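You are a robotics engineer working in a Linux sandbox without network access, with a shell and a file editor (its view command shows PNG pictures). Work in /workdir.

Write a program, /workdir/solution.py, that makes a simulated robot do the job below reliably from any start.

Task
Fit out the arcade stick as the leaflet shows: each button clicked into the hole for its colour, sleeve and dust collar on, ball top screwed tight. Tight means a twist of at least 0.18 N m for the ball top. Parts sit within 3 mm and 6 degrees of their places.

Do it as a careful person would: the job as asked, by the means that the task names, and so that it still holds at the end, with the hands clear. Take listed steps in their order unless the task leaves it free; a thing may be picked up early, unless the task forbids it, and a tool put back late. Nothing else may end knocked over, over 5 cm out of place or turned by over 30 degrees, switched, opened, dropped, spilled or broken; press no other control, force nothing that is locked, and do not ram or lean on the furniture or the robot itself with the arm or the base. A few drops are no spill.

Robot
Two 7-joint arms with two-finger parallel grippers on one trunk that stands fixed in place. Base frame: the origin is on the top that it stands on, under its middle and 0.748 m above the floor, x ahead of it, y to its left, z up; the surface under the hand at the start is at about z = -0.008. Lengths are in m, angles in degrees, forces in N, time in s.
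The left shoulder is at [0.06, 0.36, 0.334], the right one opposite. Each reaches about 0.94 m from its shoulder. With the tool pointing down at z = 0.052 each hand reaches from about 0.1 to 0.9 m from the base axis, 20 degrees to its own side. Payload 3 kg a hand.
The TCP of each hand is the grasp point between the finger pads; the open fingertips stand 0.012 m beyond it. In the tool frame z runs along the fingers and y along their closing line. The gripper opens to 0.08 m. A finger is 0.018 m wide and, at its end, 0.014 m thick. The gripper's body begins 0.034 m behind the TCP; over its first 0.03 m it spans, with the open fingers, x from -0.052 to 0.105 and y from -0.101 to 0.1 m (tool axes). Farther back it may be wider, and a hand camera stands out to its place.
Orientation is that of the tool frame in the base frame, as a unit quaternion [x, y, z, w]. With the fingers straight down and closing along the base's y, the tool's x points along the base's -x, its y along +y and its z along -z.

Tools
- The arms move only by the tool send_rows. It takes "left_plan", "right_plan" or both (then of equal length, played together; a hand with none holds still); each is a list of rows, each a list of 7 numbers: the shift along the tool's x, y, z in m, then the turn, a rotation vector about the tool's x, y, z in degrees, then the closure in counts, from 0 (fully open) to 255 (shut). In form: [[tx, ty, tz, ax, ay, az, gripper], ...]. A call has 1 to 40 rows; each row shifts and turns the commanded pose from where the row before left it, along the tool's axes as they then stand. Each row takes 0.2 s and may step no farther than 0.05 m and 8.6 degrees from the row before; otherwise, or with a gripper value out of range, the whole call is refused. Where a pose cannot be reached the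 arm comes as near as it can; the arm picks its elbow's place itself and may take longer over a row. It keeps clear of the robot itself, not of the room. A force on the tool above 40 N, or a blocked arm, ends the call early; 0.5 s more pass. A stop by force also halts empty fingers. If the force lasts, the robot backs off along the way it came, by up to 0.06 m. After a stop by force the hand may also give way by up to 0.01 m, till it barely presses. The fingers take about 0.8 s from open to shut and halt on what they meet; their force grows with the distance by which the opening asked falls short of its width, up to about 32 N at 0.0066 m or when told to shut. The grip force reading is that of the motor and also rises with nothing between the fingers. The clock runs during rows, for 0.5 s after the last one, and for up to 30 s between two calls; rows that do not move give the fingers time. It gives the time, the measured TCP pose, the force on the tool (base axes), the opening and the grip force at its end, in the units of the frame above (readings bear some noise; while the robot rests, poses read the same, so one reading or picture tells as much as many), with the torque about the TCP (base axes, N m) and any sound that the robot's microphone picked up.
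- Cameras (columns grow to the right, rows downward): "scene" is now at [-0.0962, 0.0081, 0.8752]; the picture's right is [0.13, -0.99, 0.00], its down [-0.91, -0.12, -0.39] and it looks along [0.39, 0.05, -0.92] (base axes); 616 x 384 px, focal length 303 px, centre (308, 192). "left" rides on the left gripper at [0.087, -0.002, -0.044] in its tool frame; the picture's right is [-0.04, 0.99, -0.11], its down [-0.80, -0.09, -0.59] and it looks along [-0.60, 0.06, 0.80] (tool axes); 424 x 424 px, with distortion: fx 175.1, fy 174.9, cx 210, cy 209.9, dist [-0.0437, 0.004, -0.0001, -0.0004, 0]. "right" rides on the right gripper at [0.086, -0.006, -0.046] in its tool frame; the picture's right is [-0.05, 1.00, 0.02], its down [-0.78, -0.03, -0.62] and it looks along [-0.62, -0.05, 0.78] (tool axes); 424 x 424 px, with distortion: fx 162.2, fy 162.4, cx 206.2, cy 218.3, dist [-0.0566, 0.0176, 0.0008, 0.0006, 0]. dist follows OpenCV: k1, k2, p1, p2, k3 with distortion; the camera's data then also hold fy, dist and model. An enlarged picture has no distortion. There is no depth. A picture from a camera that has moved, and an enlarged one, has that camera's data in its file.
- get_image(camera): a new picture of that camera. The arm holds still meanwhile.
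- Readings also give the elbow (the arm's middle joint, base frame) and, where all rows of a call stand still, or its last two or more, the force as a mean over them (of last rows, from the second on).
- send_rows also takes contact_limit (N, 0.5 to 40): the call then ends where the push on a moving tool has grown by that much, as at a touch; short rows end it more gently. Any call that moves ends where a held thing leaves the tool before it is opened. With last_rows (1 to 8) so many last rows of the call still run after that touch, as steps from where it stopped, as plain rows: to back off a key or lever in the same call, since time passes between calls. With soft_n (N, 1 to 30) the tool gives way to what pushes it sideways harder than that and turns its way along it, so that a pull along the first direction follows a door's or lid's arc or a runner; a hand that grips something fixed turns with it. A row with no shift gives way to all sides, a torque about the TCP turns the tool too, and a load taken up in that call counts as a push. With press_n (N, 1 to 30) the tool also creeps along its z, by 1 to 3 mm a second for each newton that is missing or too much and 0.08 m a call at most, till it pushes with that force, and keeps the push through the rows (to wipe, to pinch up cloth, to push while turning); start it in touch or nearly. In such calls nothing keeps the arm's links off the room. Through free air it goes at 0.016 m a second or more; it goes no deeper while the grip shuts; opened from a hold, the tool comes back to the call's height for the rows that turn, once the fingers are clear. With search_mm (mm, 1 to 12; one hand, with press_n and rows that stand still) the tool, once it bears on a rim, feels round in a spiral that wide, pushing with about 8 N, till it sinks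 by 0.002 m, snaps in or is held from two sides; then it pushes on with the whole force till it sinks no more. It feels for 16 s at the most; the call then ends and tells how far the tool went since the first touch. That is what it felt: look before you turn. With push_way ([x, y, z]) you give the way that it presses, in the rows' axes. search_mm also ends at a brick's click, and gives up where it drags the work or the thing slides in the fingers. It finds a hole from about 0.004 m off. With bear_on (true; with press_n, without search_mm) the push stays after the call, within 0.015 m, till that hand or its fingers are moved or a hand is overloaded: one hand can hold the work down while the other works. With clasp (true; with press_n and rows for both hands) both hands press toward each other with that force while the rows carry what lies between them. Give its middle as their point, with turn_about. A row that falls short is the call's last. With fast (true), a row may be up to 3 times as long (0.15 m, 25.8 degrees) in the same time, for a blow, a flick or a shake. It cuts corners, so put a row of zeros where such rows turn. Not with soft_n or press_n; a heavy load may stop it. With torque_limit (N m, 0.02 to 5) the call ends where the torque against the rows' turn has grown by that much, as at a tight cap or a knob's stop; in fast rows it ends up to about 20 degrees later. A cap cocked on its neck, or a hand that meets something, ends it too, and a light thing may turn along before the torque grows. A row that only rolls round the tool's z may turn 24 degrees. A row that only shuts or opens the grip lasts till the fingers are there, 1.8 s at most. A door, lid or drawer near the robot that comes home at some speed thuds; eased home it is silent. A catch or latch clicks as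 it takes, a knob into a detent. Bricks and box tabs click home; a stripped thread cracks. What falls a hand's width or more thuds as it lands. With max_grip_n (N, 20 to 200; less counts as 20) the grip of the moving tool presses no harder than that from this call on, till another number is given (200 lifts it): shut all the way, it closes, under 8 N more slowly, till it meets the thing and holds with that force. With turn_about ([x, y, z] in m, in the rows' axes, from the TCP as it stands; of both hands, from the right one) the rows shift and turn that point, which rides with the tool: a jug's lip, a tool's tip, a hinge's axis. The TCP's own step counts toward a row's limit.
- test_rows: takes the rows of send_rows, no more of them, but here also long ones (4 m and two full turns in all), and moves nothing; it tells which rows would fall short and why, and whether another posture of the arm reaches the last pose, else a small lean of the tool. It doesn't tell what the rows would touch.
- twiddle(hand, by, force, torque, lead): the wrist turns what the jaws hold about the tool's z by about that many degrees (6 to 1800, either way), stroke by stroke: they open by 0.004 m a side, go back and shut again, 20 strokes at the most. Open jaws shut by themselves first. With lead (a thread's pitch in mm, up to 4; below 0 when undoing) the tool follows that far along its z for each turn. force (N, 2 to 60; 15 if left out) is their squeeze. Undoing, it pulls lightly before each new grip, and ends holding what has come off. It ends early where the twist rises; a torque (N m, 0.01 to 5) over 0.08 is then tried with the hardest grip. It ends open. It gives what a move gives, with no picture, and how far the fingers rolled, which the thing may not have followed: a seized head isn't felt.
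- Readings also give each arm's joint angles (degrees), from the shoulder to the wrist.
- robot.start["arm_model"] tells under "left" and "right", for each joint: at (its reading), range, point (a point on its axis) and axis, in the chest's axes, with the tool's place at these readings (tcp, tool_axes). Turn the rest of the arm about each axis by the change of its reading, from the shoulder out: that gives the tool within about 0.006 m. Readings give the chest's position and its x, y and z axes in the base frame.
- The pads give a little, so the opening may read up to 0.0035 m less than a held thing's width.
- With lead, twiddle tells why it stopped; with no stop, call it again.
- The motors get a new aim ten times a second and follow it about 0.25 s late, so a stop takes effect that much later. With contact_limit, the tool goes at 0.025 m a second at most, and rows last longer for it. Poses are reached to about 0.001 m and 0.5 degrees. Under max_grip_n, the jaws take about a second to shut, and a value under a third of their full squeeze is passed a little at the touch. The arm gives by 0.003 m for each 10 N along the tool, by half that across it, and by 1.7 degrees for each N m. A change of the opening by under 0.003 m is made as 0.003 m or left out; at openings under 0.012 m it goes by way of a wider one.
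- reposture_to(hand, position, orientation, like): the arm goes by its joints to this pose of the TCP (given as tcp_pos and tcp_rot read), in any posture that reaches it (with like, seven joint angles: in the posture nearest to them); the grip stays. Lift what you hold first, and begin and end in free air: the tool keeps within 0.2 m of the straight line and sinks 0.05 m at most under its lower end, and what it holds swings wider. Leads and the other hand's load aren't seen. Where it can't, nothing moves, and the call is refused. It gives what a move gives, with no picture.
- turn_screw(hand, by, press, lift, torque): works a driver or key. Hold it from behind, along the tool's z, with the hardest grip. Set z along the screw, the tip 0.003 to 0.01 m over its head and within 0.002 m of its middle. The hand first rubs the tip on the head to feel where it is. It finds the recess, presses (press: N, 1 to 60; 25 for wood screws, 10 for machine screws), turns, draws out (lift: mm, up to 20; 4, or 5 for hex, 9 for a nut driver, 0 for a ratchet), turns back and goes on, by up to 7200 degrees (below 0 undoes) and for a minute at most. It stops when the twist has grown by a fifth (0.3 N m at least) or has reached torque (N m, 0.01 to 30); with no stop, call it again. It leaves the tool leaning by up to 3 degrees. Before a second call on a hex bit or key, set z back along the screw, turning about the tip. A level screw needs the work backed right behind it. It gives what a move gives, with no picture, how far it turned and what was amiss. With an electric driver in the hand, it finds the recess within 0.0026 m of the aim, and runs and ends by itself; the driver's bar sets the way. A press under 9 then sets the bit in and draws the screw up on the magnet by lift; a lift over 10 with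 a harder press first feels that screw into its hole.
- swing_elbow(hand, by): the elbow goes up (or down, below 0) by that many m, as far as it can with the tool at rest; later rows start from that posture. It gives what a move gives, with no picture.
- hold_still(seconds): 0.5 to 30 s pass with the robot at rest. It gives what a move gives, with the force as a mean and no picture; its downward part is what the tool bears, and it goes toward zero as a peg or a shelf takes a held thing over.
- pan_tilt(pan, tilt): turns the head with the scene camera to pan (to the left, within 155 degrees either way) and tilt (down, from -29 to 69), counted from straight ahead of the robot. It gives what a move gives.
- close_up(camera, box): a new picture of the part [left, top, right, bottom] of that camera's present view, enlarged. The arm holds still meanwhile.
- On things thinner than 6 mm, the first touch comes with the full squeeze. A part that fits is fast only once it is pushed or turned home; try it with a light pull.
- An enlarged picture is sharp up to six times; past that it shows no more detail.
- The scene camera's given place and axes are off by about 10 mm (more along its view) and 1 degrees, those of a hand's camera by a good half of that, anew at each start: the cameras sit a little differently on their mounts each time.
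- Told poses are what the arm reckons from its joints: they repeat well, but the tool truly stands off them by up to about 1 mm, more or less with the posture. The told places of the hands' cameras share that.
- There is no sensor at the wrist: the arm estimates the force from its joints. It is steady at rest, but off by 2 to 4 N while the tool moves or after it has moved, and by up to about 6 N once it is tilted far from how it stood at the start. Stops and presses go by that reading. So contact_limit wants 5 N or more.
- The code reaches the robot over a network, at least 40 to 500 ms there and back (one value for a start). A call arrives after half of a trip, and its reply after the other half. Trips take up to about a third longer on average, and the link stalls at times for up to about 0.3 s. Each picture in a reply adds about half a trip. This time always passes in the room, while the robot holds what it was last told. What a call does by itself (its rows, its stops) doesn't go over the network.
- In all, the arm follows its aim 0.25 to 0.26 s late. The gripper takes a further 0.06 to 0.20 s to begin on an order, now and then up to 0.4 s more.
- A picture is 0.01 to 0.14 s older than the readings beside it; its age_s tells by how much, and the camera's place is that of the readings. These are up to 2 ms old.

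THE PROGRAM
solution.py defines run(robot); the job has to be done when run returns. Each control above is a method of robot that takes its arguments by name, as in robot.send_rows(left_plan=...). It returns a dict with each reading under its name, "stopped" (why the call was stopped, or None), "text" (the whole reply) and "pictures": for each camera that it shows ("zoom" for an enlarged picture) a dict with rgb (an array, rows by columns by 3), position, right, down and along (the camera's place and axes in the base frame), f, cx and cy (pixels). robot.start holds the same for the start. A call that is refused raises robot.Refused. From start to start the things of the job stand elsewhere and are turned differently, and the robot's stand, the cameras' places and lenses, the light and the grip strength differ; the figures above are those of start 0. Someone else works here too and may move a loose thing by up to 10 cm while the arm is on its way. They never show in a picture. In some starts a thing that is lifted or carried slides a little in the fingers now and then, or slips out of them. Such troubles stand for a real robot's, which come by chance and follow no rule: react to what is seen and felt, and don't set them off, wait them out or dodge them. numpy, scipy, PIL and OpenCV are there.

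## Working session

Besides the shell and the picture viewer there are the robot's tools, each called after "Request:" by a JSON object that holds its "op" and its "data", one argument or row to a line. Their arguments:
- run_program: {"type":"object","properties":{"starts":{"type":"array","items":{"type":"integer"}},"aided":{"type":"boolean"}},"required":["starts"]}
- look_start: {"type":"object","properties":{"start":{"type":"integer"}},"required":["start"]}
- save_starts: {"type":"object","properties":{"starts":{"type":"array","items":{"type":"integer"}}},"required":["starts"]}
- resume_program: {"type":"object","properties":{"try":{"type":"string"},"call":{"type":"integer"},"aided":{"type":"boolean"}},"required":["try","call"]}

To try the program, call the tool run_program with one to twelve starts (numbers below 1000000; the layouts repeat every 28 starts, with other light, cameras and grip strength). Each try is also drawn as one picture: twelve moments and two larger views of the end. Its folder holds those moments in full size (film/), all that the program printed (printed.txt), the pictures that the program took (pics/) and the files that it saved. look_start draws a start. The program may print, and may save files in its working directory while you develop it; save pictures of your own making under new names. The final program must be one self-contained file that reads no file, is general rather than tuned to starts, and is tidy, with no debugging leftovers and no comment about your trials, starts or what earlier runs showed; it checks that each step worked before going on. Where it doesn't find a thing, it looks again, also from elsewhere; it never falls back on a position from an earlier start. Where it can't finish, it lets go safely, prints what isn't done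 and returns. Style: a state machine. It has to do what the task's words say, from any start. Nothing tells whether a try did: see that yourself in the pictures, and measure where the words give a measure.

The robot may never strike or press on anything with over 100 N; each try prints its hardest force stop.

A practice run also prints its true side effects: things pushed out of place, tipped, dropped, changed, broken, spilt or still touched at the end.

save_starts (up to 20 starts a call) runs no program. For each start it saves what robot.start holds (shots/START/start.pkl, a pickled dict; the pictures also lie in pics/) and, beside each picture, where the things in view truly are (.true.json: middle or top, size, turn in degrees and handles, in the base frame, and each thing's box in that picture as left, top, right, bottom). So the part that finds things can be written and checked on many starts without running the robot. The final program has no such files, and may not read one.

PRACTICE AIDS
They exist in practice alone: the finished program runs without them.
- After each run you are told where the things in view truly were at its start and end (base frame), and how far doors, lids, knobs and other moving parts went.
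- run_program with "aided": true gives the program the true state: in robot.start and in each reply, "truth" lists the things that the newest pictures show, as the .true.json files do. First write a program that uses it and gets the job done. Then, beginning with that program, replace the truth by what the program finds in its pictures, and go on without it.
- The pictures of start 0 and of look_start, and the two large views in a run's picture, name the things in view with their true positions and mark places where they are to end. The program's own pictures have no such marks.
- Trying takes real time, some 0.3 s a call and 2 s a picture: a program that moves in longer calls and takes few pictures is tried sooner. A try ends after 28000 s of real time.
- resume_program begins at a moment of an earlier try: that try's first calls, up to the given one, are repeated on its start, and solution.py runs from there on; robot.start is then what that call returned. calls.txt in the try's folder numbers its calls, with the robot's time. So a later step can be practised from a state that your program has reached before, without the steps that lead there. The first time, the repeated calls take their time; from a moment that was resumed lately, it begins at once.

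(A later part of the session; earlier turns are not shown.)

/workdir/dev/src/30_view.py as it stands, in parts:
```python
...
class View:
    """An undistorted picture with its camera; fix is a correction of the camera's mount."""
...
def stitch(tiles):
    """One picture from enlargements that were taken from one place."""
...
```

View /workdir/dev/t.png

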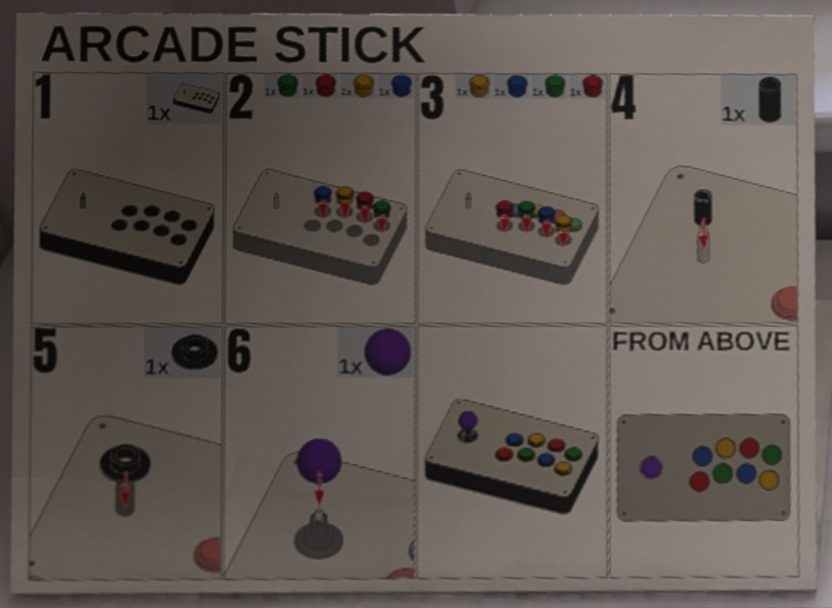

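```bash
cd /workdir; for f in dev/src/*.py; do echo "#### $f"; cat $f; done; cat dev/lib.py
```

```text
#### dev/src/00_head.py
import itertools

import cv2
import numpy as np
from scipy import ndimage
from scipy.optimize import least_squares
from scipy.spatial.transform import Rotation
#### dev/src/10_maths.py
# ---------------------------------------------------------------- small maths

UP = np.array([0.0, 0.0, 1.0])
FINGERS_DOWN = np.diag([-1.0, 1.0, -1.0])


def dot(a, b):
    return np.sum(a * b, axis=-1)


def norm(a):
    return np.linalg.norm(a, axis=-1)


def unit(a):
    a = np.asarray(a, float)
    return a / np.maximum(norm(a), 1e-12)[..., None]


def wrap(degrees):
    return (degrees + 180.0) % 360.0 - 180.0


def apply(R, v):
    return (R @ np.asarray(v)[..., None])[..., 0]


def spin(axis, radians):
    """Rotation matrices about one unit axis."""
    K = np.cross(np.eye(3), axis)
    angle = np.asarray(radians)[..., None, None]
    return np.eye(3) + np.sin(angle) * K + (1 - np.cos(angle)) * (K @ K)


def tool_down(yaw, pitch=0.0):
    """Fingers down, the hand camera facing yaw; pitch leans the hand about its closing line."""
    return spin(UP, np.radians(yaw)) @ spin([0, 1, 0], np.radians(pitch)) @ FINGERS_DOWN
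#### dev/src/20_kinematics.py
# ---------------------------------------------------------------- kinematics


def turn_between(axis, a, b):
    """Angle in radians about the axis that takes a towards b."""
    return np.arctan2(dot(np.cross(a, b), axis), dot(a, b) - dot(a, axis) * dot(b, axis))


def two_turns(first, second, a, b, sign):
    """Angles (s, t) with spin(first, s) spin(second, t) a = b, for square axes; NaN if none."""
    p, q = dot(b, first), dot(a, second)
    with np.errstate(invalid="ignore"):
        r = sign * np.sqrt(dot(a, a) - p * p - q * q)
    mid = p[..., None] * first + q[..., None] * second + r[..., None] * np.cross(first, second)
    return turn_between(first, mid, b), turn_between(second, a, mid)


class Chain:
    """Joint geometry of one arm, with spheres that cover its links."""

    def __init__(self, start, hand):
        model = start["arm_model"][hand]
        chest, axes = np.array(start["chest position"]), np.array(start["chest axes"])
        self.at = np.array(model["at"])
        self.limits = np.array(model["range"])
        self.points = chest + np.array(model["point"]) @ axes
        self.axes = unit(np.array(model["axis"]) @ axes)
        self.tcp = chest + np.array(model["tcp"]) @ axes
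        self.tool = Rotation.from_matrix((np.array(model["tool_axes"]) @ axes).T).as_matrix()
        self.shoulder = self.points[1]
        self.side = np.sign(self.shoulder[1])

        top, elbow, wrist, flange = self.points[[2, 3, 5, 6]]
        upper = unit(top - self.shoulder)
        fore = self.axes[4] * np.sign(self.axes[4] @ (wrist - elbow))
        strut, down = -self.side * self.axes[5], self.tool[:, 2]
        balls = [(1, self.shoulder + s * self.axes[1], 0.062) for s in (-0.075, 0.075)]
        balls += [(2, self.shoulder + s * upper, 0.064) for s in (0.1, 0.17, 0.24)]
        balls += [(3, elbow + s * self.axes[3], 0.06) for s in (-0.06, 0.0, 0.06)]
        balls += [(3, wrist - s * fore, 0.062) for s in (0.32, 0.26, 0.2)]
        balls += [(4, wrist - s * fore + 0.08 * strut, 0.042) for s in (0.16, 0.11, 0.06)]
        balls += [(4, wrist + 0.07 * strut, 0.062), (5, wrist, 0.056)]
        balls += [(5, flange - s * down, 0.052) for s in (0.15, 0.11, 0.07, 0.03)]
        self.ball_link = np.array([b[0] for b in balls])
        self.ball_centre = np.array([b[1] for b in balls])
        self.ball_radius = np.array([b[2] for b in balls])

    def links(self, q):
        """Rigid motions (R, t) of the seven links for joint angles q (..., 7)."""
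        angles = np.radians(np.asarray(q) - self.at)
        R, t, turns, shifts = np.eye(3), np.zeros(3), [], []
        for i in range(7):
            joint = spin(self.axes[i], angles[..., i])
            t = t + apply(R, self.points[i] - apply(joint, self.points[i]))
            R = R @ joint
            turns.append(R)
            shifts.append(t)
        return np.stack(turns, -3), np.stack(shifts, -2)

    def forward(self, q):
        """TCP, tool axes and the centres of the link spheres."""
        R, t = self.links(q)
        balls = apply(R[..., self.ball_link, :, :], self.ball_centre) + t[..., self.ball_link, :]
        return apply(R[..., 6, :, :], self.tcp) + t[..., 6, :], R[..., 6, :, :] @ self.tool, balls

    def margin(self, q):
        """Degrees left to the nearest end of each joint."""
        return np.minimum(q - self.limits[:, 0], self.limits[:, 1] - q)

    def postures(self, position, rotation, step=4.0):
        """All postures that reach a pose, sampled along the last joint."""
        a, s, elbow, wrist = self.axes, self.shoulder, self.points[3], self.points[5]
        last = np.radians(np.arange(*self.limits[6], step) - self.at[6])
        turn = rotation @ self.tool.T
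        R = turn @ spin(a[6], -last)
        flange = position + turn @ (self.points[6] - self.tcp)
        reach = flange + apply(R, wrist - self.points[6]) - s
        u, v = wrist - elbow, s - elbow
        with np.errstate(invalid="ignore"):
            bend = np.arccos((u @ u + v @ v - dot(reach, reach)) / (2 * norm(u) * norm(v)))
        q4 = turn_between(a[3], u, v) - bend
        to_shoulder = elbow + apply(spin(a[3], -q4), v) - wrist
        found = []
        for wrist_sign, shoulder_sign in itertools.product((1, -1), repeat=2):
            q5, q6 = two_turns(a[4], a[5], -apply(R.swapaxes(-1, -2), reach), to_shoulder, wrist_sign)
            S = R @ spin(a[5], -q6) @ spin(a[4], -q5) @ spin(a[3], -q4)
            q1, q2 = two_turns(a[0], a[1], np.broadcast_to(a[2], reach.shape), apply(S, a[2]), shoulder_sign)
            q3 = turn_between(a[2], a[3], apply(spin(a[1], -q2) @ spin(a[0], -q1) @ S, a[3]))
            found.append(np.stack([q1, q2, q3, q4, q5, q6, last], -1))
        middle = self.limits.mean(1)
        q = middle + wrap(np.degrees(np.concatenate(found)) + self.at - middle)
        return q[np.all(self.margin(q) > 3, axis=1)]

    def follow(self, q, position, rotation, steps=6):
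        """Posture that least joint motion leads to from q (..., 7), and the distance left."""
        q = np.array(q, float)
        for share in [1 / n for n in range(steps, 0, -1)] + [1, 1]:
            R, t = self.links(q)
            axes, points = apply(R, self.axes), apply(R, self.points) + t
            tcp = apply(R[..., 6, :, :], self.tcp) + t[..., 6, :]
            miss = rotation @ (R[..., 6, :, :] @ self.tool).swapaxes(-1, -2)
            error = np.concatenate([position - tcp, Rotation.from_matrix(miss).as_rotvec()], -1)
            J = np.concatenate([np.cross(axes, tcp[..., None, :] - points), axes], -1)
            gain = np.linalg.solve(J.swapaxes(-1, -2) @ J + 1e-5 * np.eye(6), error[..., None])
            q = q + share * np.degrees(J @ gain)[..., 0]
        return q, norm(position - self.forward(q)[0])
#### dev/src/30_view.py
# ---------------------------------------------------------------- pictures


class View:
    """An undistorted picture with its camera; fix is a correction of the camera's mount."""

    def __init__(self, picture, fix=(0.0,) * 6):
        self.picture = picture
        self.rgb = picture["rgb"]
        self.f = picture["f"]
        self.centre = np.array([picture["cx"], picture["cy"]]) - 0.5
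        self.size = np.array(self.rgb.shape[1::-1])
        told = np.stack([picture["right"], picture["down"], picture["along"]], 1)
        self.origin = picture["position"] + told @ fix[:3]
        self.axes = told @ Rotation.from_rotvec(fix[3:]).as_matrix()

    def project(self, points):
        local = (points - self.origin) @ self.axes
        return self.centre + self.f * local[..., :2] / np.maximum(local[..., 2:], 1e-3)

    def ray(self, pixels):
        flat = (np.asarray(pixels, float) - self.centre) / self.f
        return unit(np.concatenate([flat, np.ones_like(flat[..., :1])], -1) @ self.axes.T)

    def on_level(self, pixels, z):
        ray = self.ray(pixels)
        return self.origin + ray * (z - self.origin[2]) / np.minimum(ray[..., 2:], -1e-3)

    def pixel_size(self, points):
        return np.maximum((points - self.origin) @ self.axes[:, 2], 1e-3) / self.f

    def holds(self, pixels, border=1):
        return np.all((pixels >= border) & (pixels < self.size - 1 - border), axis=-1)


def stitch(tiles):
    """One picture from enlargements that were taken from one place."""
    f = tiles[0]["f"]
    corners = [(-np.array([t["cx"], t["cy"]]) * f / t["f"], f / t["f"]) for t in tiles]
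    low = np.min([corner for corner, _ in corners], 0)
    high = np.max([c + s * np.array(t["rgb"].shape[1::-1]) for (c, s), t in zip(corners, tiles)], 0)
    width, height = (high - low).astype(int)
    rgb = np.full((height, width, 3), 128, np.uint8)
    for (corner, scale), tile in zip(corners, tiles):
        shift = corner - low + (scale - 1) / 2
        place = np.array([[scale, 0, shift[0]], [0, scale, shift[1]]])
        inside = cv2.warpAffine(np.ones(tile["rgb"].shape[:2], np.uint8), place, (width, height)) > 0
        rgb[inside] = cv2.warpAffine(tile["rgb"], place, (width, height), borderMode=cv2.BORDER_REPLICATE)[inside]
    return dict(tiles[0], rgb=rgb, cx=-low[0], cy=-low[1])


def sample(image, pixels):
    """Bilinear values of an image at an array (rows, columns, 2) of pixels."""
    at = pixels.astype(np.float32)
    return cv2.remap(image, at[..., 0], at[..., 1], cv2.INTER_LINEAR, borderMode=cv2.BORDER_REPLICATE)
import glob,os
for f in sorted(glob.glob('/workdir/dev/src/*.py')):
    exec(compile(open(f).read(),f,'exec'))
np.set_printoptions(precision=4,suppress=True,linewidth=200)
```

```bash
cd /workdir; cat dev/exp/base.py; cat dev/ba.py; cat dev/exp/e7.py; cat dev/t_top.py; cat dev/t_card.py; cat dev/survey.py; ls runs
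```

```text
import numpy as np, pickle, time, os, sys, cv2
from scipy.spatial.transform import Rotation as Rot
np.set_printoptions(precision=4,suppress=True,linewidth=200)
def proj(p, X):
    d=np.array(X)-p['position']
    x,y=(d@p['right'])/(d@p['along']),(d@p['down'])/(d@p['along'])
    if 'dist' in p:
        k=p['dist'];r2=x*x+y*y;g=1+k[0]*r2+k[1]*r2*r2+k[4]*r2**3
        x,y=x*g+2*k[2]*x*y+k[3]*(r2+2*x*x),y*g+k[2]*(r2+2*y*y)+2*k[3]*x*y
    return np.array([p['cx']+p['f']*x, p['cy']+p.get('fy',p['f'])*y])
DOWN=np.diag([-1.,1,-1])
def ori(yaw=0,pitch=0,roll=0):
    return Rot.from_euler('z',yaw,degrees=True).as_matrix()@DOWN@Rot.from_euler('YX',[pitch,roll],degrees=True).as_matrix()
class B:
    def __init__(s,robot):
        s.robot=robot; s.r=robot.start; s.grip={'left':0,'right':0}; s.log=[]
        for h in s.grip:
            s.grip[h]=255 if s.r[h+'_grasp_force']>5 else 255*(1-min(.08,s.r[h+'_opening'])/.08)
    def pose(s,h): return np.array(s.r[h+'_tcp_pos']),Rot.from_quat(s.r[h+'_tcp_rot']).as_matrix()
    def rows(s,h,p1,R1,step=.04,g=None,ang=7):
        p0,R0=s.pose(h); p1=np.array(p1,float)
        if R1 is None: R1=R0
        rv=Rot.from_matrix(R0.T@R1).as_rotvec()
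        n=int(max(1,np.ceil(np.linalg.norm(p1-p0)/step),np.ceil(np.degrees(np.linalg.norm(rv))/ang)))
        out=[]
        if g is not None: s.grip[h]=g
        for i in range(n):
            R=R0@Rot.from_rotvec(rv*i/n).as_matrix()
            out.append([*map(float,R.T@(p1-p0)/n),*map(float,np.degrees(rv/n)),float(s.grip[h])])
        return out
    def call(s,name,**k):
        r=getattr(s.robot,name)(**k)
        if 't' in r: s.r=r
        return r
    def extra(s,r):
        return [l for l in r['text'].split('\n') if not l.startswith(('t:','left_','right_','chest','head'))]
    def show(s,h,tag=''):
        r=s.r
        print(tag,'t',r['t'],h,r[h+'_tcp_pos'],r[h+'_tcp_rot'],'F',r[h+'_contact_force'],'M',r[h+'_moment'],'op',r[h+'_opening'],r[h+'_grasp_force'],'q',r[h+'_joint angles'],r['stopped'],s.extra(r))
    def move(s,h,p1,R1=None,step=.04,g=None,quiet=False,**k):
        rows=s.rows(h,p1,R1,step,g)
        for i in range(0,len(rows),40):
            r=s.call('send_rows',**{h+'_plan':rows[i:i+40]},**k)
            if r['stopped']: break
        if not quiet: s.show(h,'move '+str(np.round(p1,4)))
        return r
    def setgrip(s,h,g,**k):
        s.grip[h]=g
        r=s.call('send_rows',**{h+'_plan':[[0,0,0,0,0,0,g]]},**k); s.show(h,'grip %d'%g); return r
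    def img(s,c): return s.robot.get_image(camera=c)['pictures'][c]
    def zoom(s,c,X,mag,base=None):
        p=base or s.img(c); u=proj(p,X); H,W=p['rgb'].shape[:2]
        w,h=W/mag/2,H/mag/2
        u=np.clip(u,[w,h],[W-w,H-h])
        return s.robot.close_up(camera=c,box=[int(u[0]-w),int(u[1]-h),int(u[0]+w),int(u[1]+h)])['pictures']['zoom']
def thing(truth,name,i=0): return [t for t in truth if t['name']==name][i]
def _extra(s,r):
    return [l[:170] for l in r['text'].split('\n') if not l.startswith(('t:','left_','right_','chest','head','stopped in')) and 'joints allow' not in l]
B.extra=_extra
def _show(s,h,tag=''):
    r=s.r
    print(tag,'t',r['t'],r[h+'_tcp_pos'],'F',r[h+'_contact_force'],'Mz',r[h+'_moment'][2],'op',r[h+'_opening'],r[h+'_grasp_force'],(r['stopped'] or '')[:70],s.extra(r))
B.show=_show
def rep(b,h,p,R,q=None):
    c=Chain(b.robot.start if 'arm_model' in b.robot.start else pickle.load(open('/workdir/shots/3/start.pkl','rb')),h)
    if q is None:
        Q=c.postures(np.array(p),R); q=Q[np.argmin(np.abs(Q[:,2]-10)+np.abs(Q[:,4])+.1*np.abs(Q[:,0]))]
    r=b.call('reposture_to',hand=h,position=[float(x) for x in p],orientation=Rot.from_matrix(R).as_quat().tolist(),like=q.tolist())
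    b.show(h,'rep %s dq %s'%(np.round(p,4),np.round(r[h+'_joint angles']-q,1)))
import pickle,numpy as np,cv2
from scipy.spatial.transform import Rotation as Rot
from scipy.optimize import least_squares
from scipy.ndimage import map_coordinates,gaussian_filter
np.set_printoptions(precision=4,suppress=True,linewidth=200)
d=pickle.load(open('runs/006_start3/data.pkl','rb'))
def cam(p,dl=np.zeros(6)):
    R=np.stack([p['right'],p['down'],p['along']],1)
    return p['position']+R@dl[:3],R@Rot.from_rotvec(dl[3:6]).as_matrix()
def proj(p,X,dl=np.zeros(6),fs=1):
    o,R=cam(p,dl); c=(X-o)@R
    return np.stack([p['cx']+fs*p['f']*c[...,0]/c[...,2],p['cy']+fs*p['f']*c[...,1]/c[...,2]],-1)
def samp(g,uv): return map_coordinates(g,[uv[...,1]-.5,uv[...,0]-.5],order=1,cval=np.nan)
yaw=np.radians(-101); A=np.array([[np.cos(yaw),-np.sin(yaw),0],[np.sin(yaw),np.cos(yaw),0],[0,0,1]]); C=np.array([.311,.057,.04])
obs=[]
for h,pose,full,p in d['views']:
    g=gaussian_filter(p['rgb'].astype(float).mean(2),.7)
    xs=np.arange(-.06,.17,.0005);ys=np.arange(-.06,.09,.0005)
    L=np.stack([*np.meshgrid(xs,ys),np.zeros((len(ys),len(xs)))],-1)
    im=np.nan_to_num(samp(g,proj(p,L@A.T+C)),nan=100).astype(np.float32)
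    bg=cv2.morphologyEx(im,cv2.MORPH_CLOSE,np.ones((91,91)))
    m=cv2.morphologyEx((im<.5*bg).astype(np.uint8),cv2.MORPH_OPEN,np.ones((5,5)))
    n,lab,st,ce=cv2.connectedComponentsWithStats(m)
    cs=[]
    for i in range(1,n):
        if 2300<st[i,4]<4200 and max(st[i,2:4])<76:
            c=np.array([xs[0]+ce[i,0]*.0005,ys[0]+ce[i,1]*.0005,0])
            a=np.linspace(0,2*np.pi,72,endpoint=False);U=np.stack([np.cos(a),np.sin(a),0*a],1);rr=np.arange(.0205,.012,-.0001)
            pr=samp(g,proj(p,(c+U[:,None]*rr[None,:,None])@A.T+C))
            gr=-np.gradient(gaussian_filter(pr,(0,1.5)),axis=1)
            if np.isnan(gr).any(): continue
            pk=(gr[:,1:-1]>=gr[:,2:])&(gr[:,1:-1]>gr[:,:-2])&(gr[:,1:-1]>.4*gr.max(1)[:,None])
            r=rr[1+pk.argmax(1)];P=c+U*r[:,None]
            f=least_squares(lambda x:(np.hypot(P[:,0]-x[0],P[:,1]-x[1])-x[2])*1e3,[c[0],c[1],.016],loss='soft_l1',f_scale=.2)
            cs.append([*f.x])
    obs.append(np.array(cs))
ref=[o for o in obs if len(o)==8][0]
ref=ref[np.argsort(ref[:,0])]; ref=np.array([sorted(ref[i:i+2].tolist(),key=lambda v:-v[1]) for i in range(0,8,2)]).transpose(1,0,2).reshape(8,3)
O=[]
for vi,(o,(h,pose,full,p)) in enumerate(zip(obs,d['views'])):
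    for c in o:
        j=np.argmin(np.linalg.norm(ref[:,:2]-c[:2],axis=1)); O.append((vi,h=='right',j,proj(p,np.r_[c[:2],0]@A.T+C),p,c[2]))
print(len(O))
def res(x,usef):
    H=np.c_[x[13:29].reshape(8,2),np.full(8,x[12])]@A.T+C
    return np.concatenate([(proj(p,H[j],x[6*k:6*k+6],1+x[29+k]*usef)-uv)/p['f']*np.linalg.norm(H[j]-p['position'])*1e3 for vi,k,j,uv,p,r in O]+[x[29:]]+[[(x[12]-.0067)*1e4,0]])
for usef in (1,0):
    f=least_squares(res,np.r_[np.zeros(13),ref[:,:2].ravel(),0,0],args=(usef,))
    x=f.x;print('rms mm',np.sqrt(np.mean(f.fun**2)),'L',x[:3]*1e3,np.degrees(x[3:6]),'R',x[6:9]*1e3,np.degrees(x[9:12]),'z',x[12]+.04,'f',x[29:])
print(x[13:29].reshape(8,2))
r=f.fun[:-4].reshape(-1,2);vi=np.array([o[0] for o in O])
for v in range(16): print(v,(vi==v).sum(),r[vi==v].mean(0).round(2),r[vi==v].std(0).round(2),np.mean([o[5]*(cam(o[4],x[6*o[1]:6*o[1]+6])[0][2]-.04-x[12])/(o[4]['position'][2]-.04) for o in O if o[0]==v]).round(5))
pickle.dump(x,open('dev/ba3.pkl','wb'))
def run(robot):
    b=B(robot); data={}
    b.call('send_rows',left_plan=[[0,0,-.04,0,0,0,0]]*3,right_plan=[[0,0,-.04,0,0,0,0]]*3)
    for h,s in (('left',1),('right',-1)):
        c=Chain(robot.start,h);p=np.array([.45,.36*s,.55]);Q=c.postures(p,ori(0),1); q=Q[np.argmin(np.abs(Q[:,2])+np.abs(Q[:,4]))]
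        b.call('reposture_to',hand=h,position=p.tolist(),orientation=[0,1,0,0],like=q.tolist())
        if b.r['stopped'] or b.extra(b.r): b.show(h)
    b.call('pan_tilt',pan=0,tilt=66)
    r=robot.get_image(camera='scene');sc=r['pictures']['scene'];data['scene']=sc;T=list(r['truth'])
    U=np.array([proj(sc,[x,y,0]) for x,y in ((-.08,-.4),(-.08,.45),(.1,.8),(.95,.85),(.95,-.7),(.3,-.55))])
    lo=np.maximum(U.min(0),0);hi=np.minimum(U.max(0),[616,384])
    n=3
    w=max((hi-lo)/[616,384])/n*np.array([616,384])
    mid=np.clip((lo+hi)/2,n*w/2,[616,384]-n*w/2)
    data['tiles']=[]
    for i in range(n):
        for j in range(n):
            a=mid+w*[j-n/2,i-n/2]
            r=robot.close_up(camera='scene',box=[float(v) for v in (*(a-1),*(a+w+1))]);data['tiles'].append(r['pictures']['zoom']);T+=r['truth']
    data['truth']=list({(t['name'],tuple(t['centre'])):t for t in T}.values())
    pickle.dump(data,open('data.pkl','wb'))
from lib import *
import pickle,sys
ims=[]
for s in map(int,sys.argv[1:]):
    d=pickle.load(open(glob.glob(f'/workdir/runs/01[1-3]_start{s}/data.pkl')[0],'rb'))
    v=View(stitch(d['tiles']));print(s,v.size,v.f)
    Y,X=np.meshgrid(np.arange(.8,-.7,-.0018),np.arange(.95,-.12,-.0018))
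    im=sample(v.rgb,v.project(np.stack([X,Y,0*X-.005],-1)))
    for y in np.arange(-.6,.81,.2):
        for x in np.arange(0,.9,.2): cv2.drawMarker(im,(int((.8-y)/.0018),int((.95-x)/.0018)),(255,0,255),0,5)
    cv2.putText(im,str(s),(5,25),0,.8,(255,255,0),2);ims.append(im)
cv2.imwrite('t.png',np.vstack([np.hstack(ims[i:i+2]) for i in range(0,len(ims),2)])[:,:,::-1])
from lib import *
import pickle,sys
d=pickle.load(open('/workdir/runs/011_start0/data.pkl','rb'))
v=View(stitch(d['tiles']))
c=np.array([(152,277),(380,264),(347,18),(25,40)])
P=v.project(np.c_[.95-.0018*c[:,1],.8-.0018*c[:,0],np.full(4,-.005)])
H=cv2.getPerspectiveTransform(P.astype('f'),np.array([(20,738),(1020,738),(1020,20),(20,20)],'f'))
im=cv2.warpPerspective(v.rgb,H,(1040,760))
hsv=cv2.cvtColor(im,cv2.COLOR_RGB2HSV)
n,lab,st,ce=cv2.connectedComponentsWithStats((hsv[...,1]>110).astype(np.uint8))
for i in range(1,n):
    if ce[i,0]>770 and ce[i,1]>480 and st[i,4]>60: print(np.round([(ce[i,0]-520)/1000,(738-ce[i,1])/1000],4),st[i,4],np.median(hsv[lab==i],0))
cv2.imwrite('t.png',cv2.resize(im[:,:,::-1],None,fx=.8,fy=.8))
for s in range(12):
    d=pickle.load(open(f'/workdir/runs/011_start{s}/data.pkl','rb'))
    v=View(stitch(d['tiles']));hsv=cv2.cvtColor(cv2.GaussianBlur(v.rgb,(0,0),1),cv2.COLOR_RGB2HSV)
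    n,lab,st,ce=cv2.connectedComponentsWithStats((hsv[...,1]>120).astype(np.uint8))
    o={}
    for t in d['truth']:
        if 'button' in t['name'] or 'ball' in t['name']:
            u=v.project(np.array(t['centre']));dd=norm(ce-u)+1e3*(st[:,4]<500);i=dd.argmin()
            x=hsv[lab==i].astype(float);o[t['name'][:3]]=(int(np.median((x[:,0]*2+40)%360-40)),int(np.median(x[:,1])))
    f=[t for t in d['truth'] if 'filter' in t['name']][0]['centre']
    g=lambda p:(lambda u:tuple((hsv[u[1],u[0],:2].astype(int)*[2,1]).tolist()))(v.project(np.array(p)).astype(int))
    print(s,sorted(o.items()),'gmat',g([f[0]-.04,f[1]-.045,0]),'bmat',g([.27,f[1]+.15,0]))
import json,pickle,numpy as np,cv2
for s in range(28):
    th={}
    allt=[]
    for c in ['scene','left','right']:
        for t in json.load(open(f'shots/{s}/pics/000_{c}.true.json'))['things']:
            k=(t['name'],tuple(t['centre']))
            if k not in th: th[k]=t
    print('==',s)
    names={}
    for t in th.values():
        n=t['name']
        if any(w in n for w in ['case','leaflet','collar','ball','sleeve']):
            print('  ',n,t['centre'],t['size'],t['yaw'],t['tilt'],t['foot_top_z'])
    b=[t for t in th.values() if 'arcade button' in t['name']]
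    print('   btn',b[0]['size'],[(t['name'][0],t['centre'][0],t['centre'][1])+((t['tilt'],) if t['tilt'] else ()) for t in b])
    print('   other',sorted(set(t['name'] for t in th.values() if not any(w in t['name'] for w in ['case','leaflet','collar','ball','sleeve','arcade button']))))
002_start1
004_start3
005_start3
006_start3
007_start3
008_start3
009_start3
010_start3
011_start0
011_start1
011_start10
011_start11
011_start2
011_start3
011_start4
011_start5
011_start6
011_start7
011_start8
011_start9
```

```bash
cd /workdir/dev; python -c "
from lib import *
import pickle
d=pickle.load(open('/workdir/runs/011_start0/data.pkl','rb'))
v=View(stitch(d['tiles']))
cv2.imwrite('t.png',v.rgb[:,:,::-1]);print(v.origin,v.axes,v.f,v.size)
"; cat ../solution.py | tail -25 | head -3; python survey.py | head -60
```

```text
[-0.0945  0.      0.8761] [[ 0.0012 -0.9141  0.4055]
 [-1.     -0.0011  0.0005]
 [ 0.     -0.4055 -0.9141]] 1220.4 [1821 1135]
    if q is None:
        Q=c.postures(np.array(p),R); q=Q[np.argmin(np.abs(Q[:,2]-10)+np.abs(Q[:,4])+.1*np.abs(Q[:,0]))]
    r=b.call('reposture_to',hand=h,position=[float(x) for x in p],orientation=Rot.from_matrix(R).as_quat().tolist(),like=q.tolist())Traceback (most recent call last):
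  File "/workdir/dev/survey.py", line 6, in <module>
    for t in json.load(open(f'shots/{s}/pics/000_{c}.true.json'))['things']:
                       ~~~~^^^^^^^^^^^^^^^^^^^^^^^^^^^^^^^^^^^^^
FileNotFoundError: [Errno 2] No such file or directory: 'shots/0/pics/000_scene.true.json'
```

View /workdir/dev/t.png

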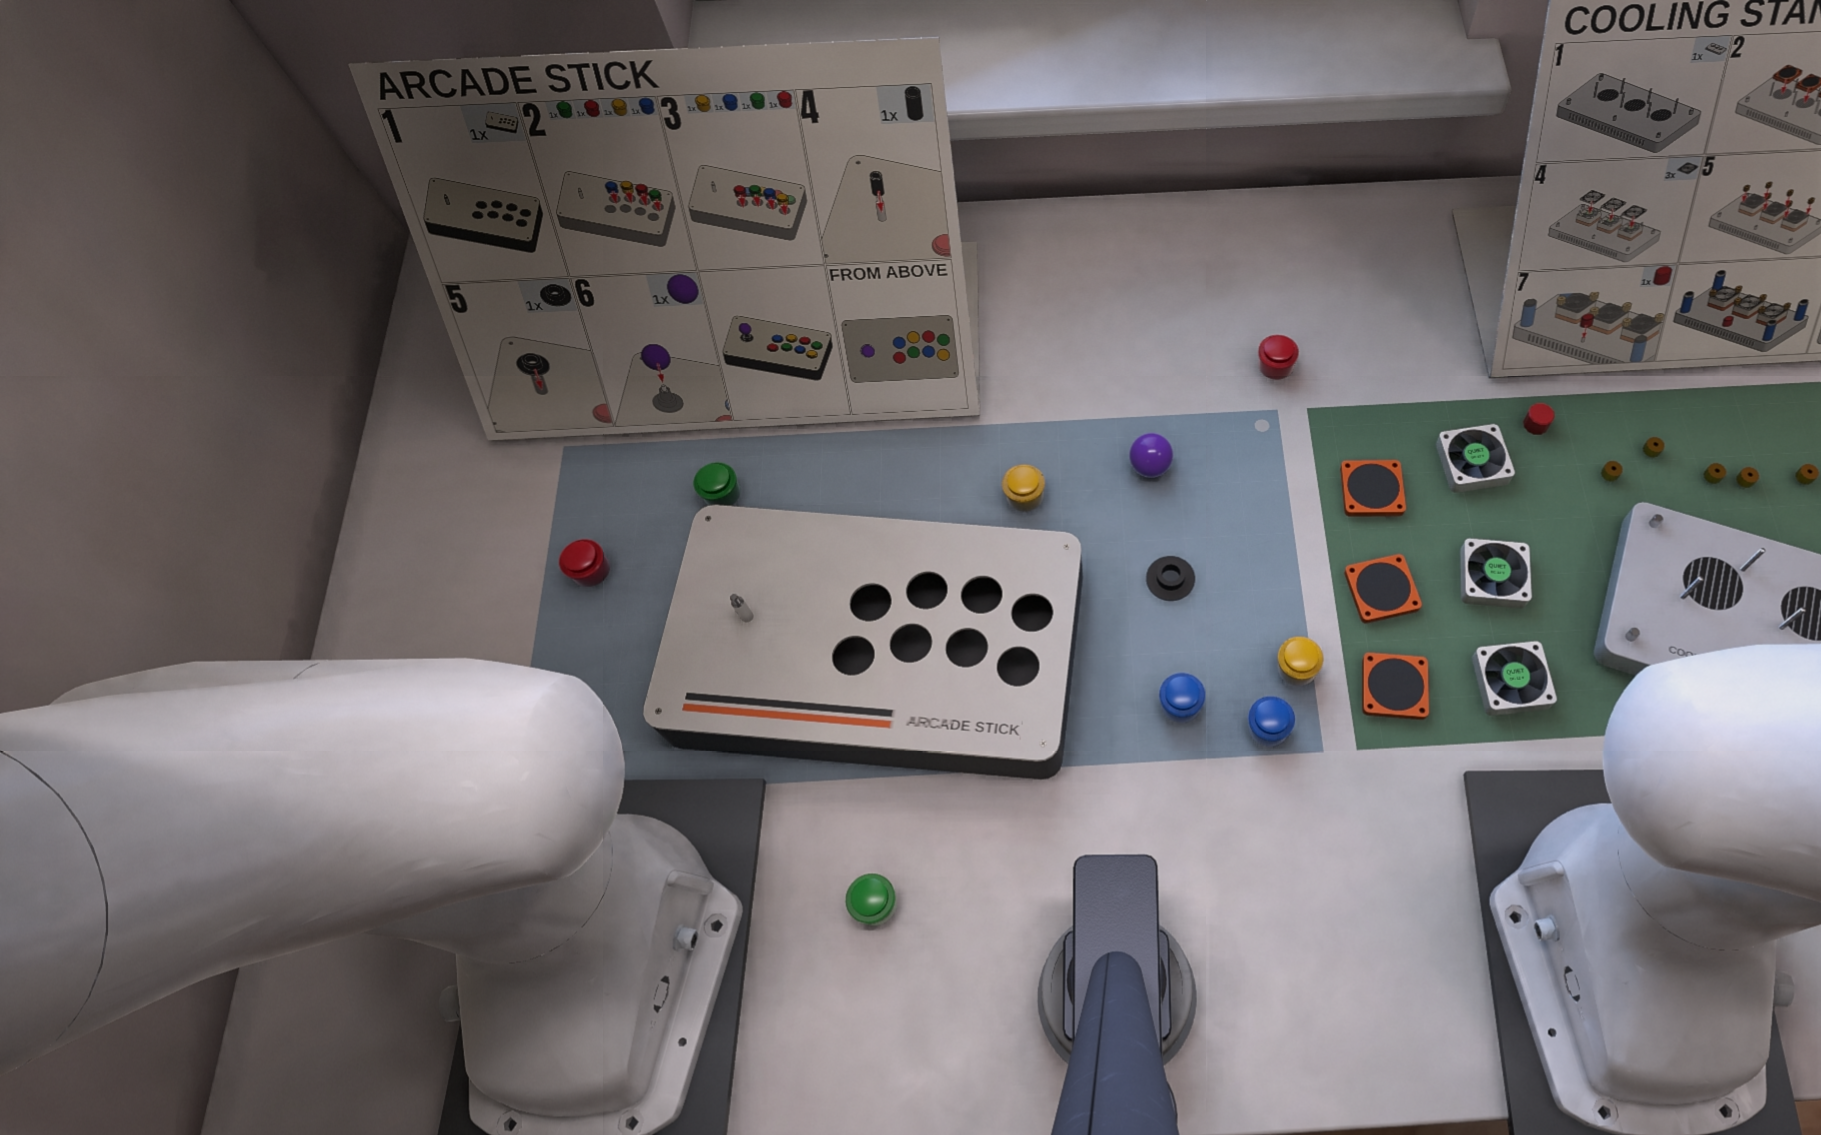

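```bash
cd /workdir; cat > dev/lay.py <<'E'
import json,numpy as np,cv2
ims=[]
for s in range(28):
    th={}
    for c in ['scene','left','right']:
        for t in json.load(open(f'/workdir/shots/{s}/pics/000_{c}.true.json'))['things']:
            th.setdefault((t['name'],tuple(t['centre'])),t)
    im=np.full((230,330,3),235,np.uint8)
    px=lambda x,y:(int((.8-y)*250),int((.8-x)*250))
    for y in (.36,-.36): cv2.circle(im,px(.06,y),22,(150,150,150),-1)
    cv2.circle(im,px(0,0),12,(150,150,150),-1)
    cv2.circle(im,px(.06,-.36),200,(200,200,200),1);cv2.circle(im,px(.06,.36),70,(200,200,200),1)
    for t in th.values():
        n=t['name'];c=t['centre']
        col={'red':(0,0,220),'gre':(0,160,0),'blu':(220,80,0),'yel':(0,190,230)}
        if 'arcade button' in n: cv2.circle(im,px(*c[:2]),4,col[n[:3]],-1)
        elif 'ball' in n: cv2.circle(im,px(*c[:2]),4,(200,0,160),-1)
        elif 'collar' in n: cv2.circle(im,px(*c[:2]),5,(0,0,0),2)
        elif 'sleeve' in n: cv2.drawMarker(im,px(*c[:2]),(0,0,0),1,8,2)
        elif 'case' in n or 'leaflet' in n:
            a=np.radians(t['yaw']);R=np.array([[np.cos(a),-np.sin(a)],[np.sin(a),np.cos(a)]])
            P=[px(*(c[:2]+R@(np.array(t['size'][:2])*k/2))) for k in ((1,1),(1,-1),(-1,-1),(-1,1))]
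            cv2.polylines(im,[np.array(P)],True,(60,60,60),1)
    cv2.putText(im,str(s),(290,225),0,.6,(0,0,0),2);ims.append(im)
ims+=[ims[0]*0]*2
cv2.imwrite('/workdir/dev/t.png',np.vstack([np.hstack(ims[i:i+5]) for i in range(0,30,5)]))
E
python dev/lay.py
```

```text
(no output)
```

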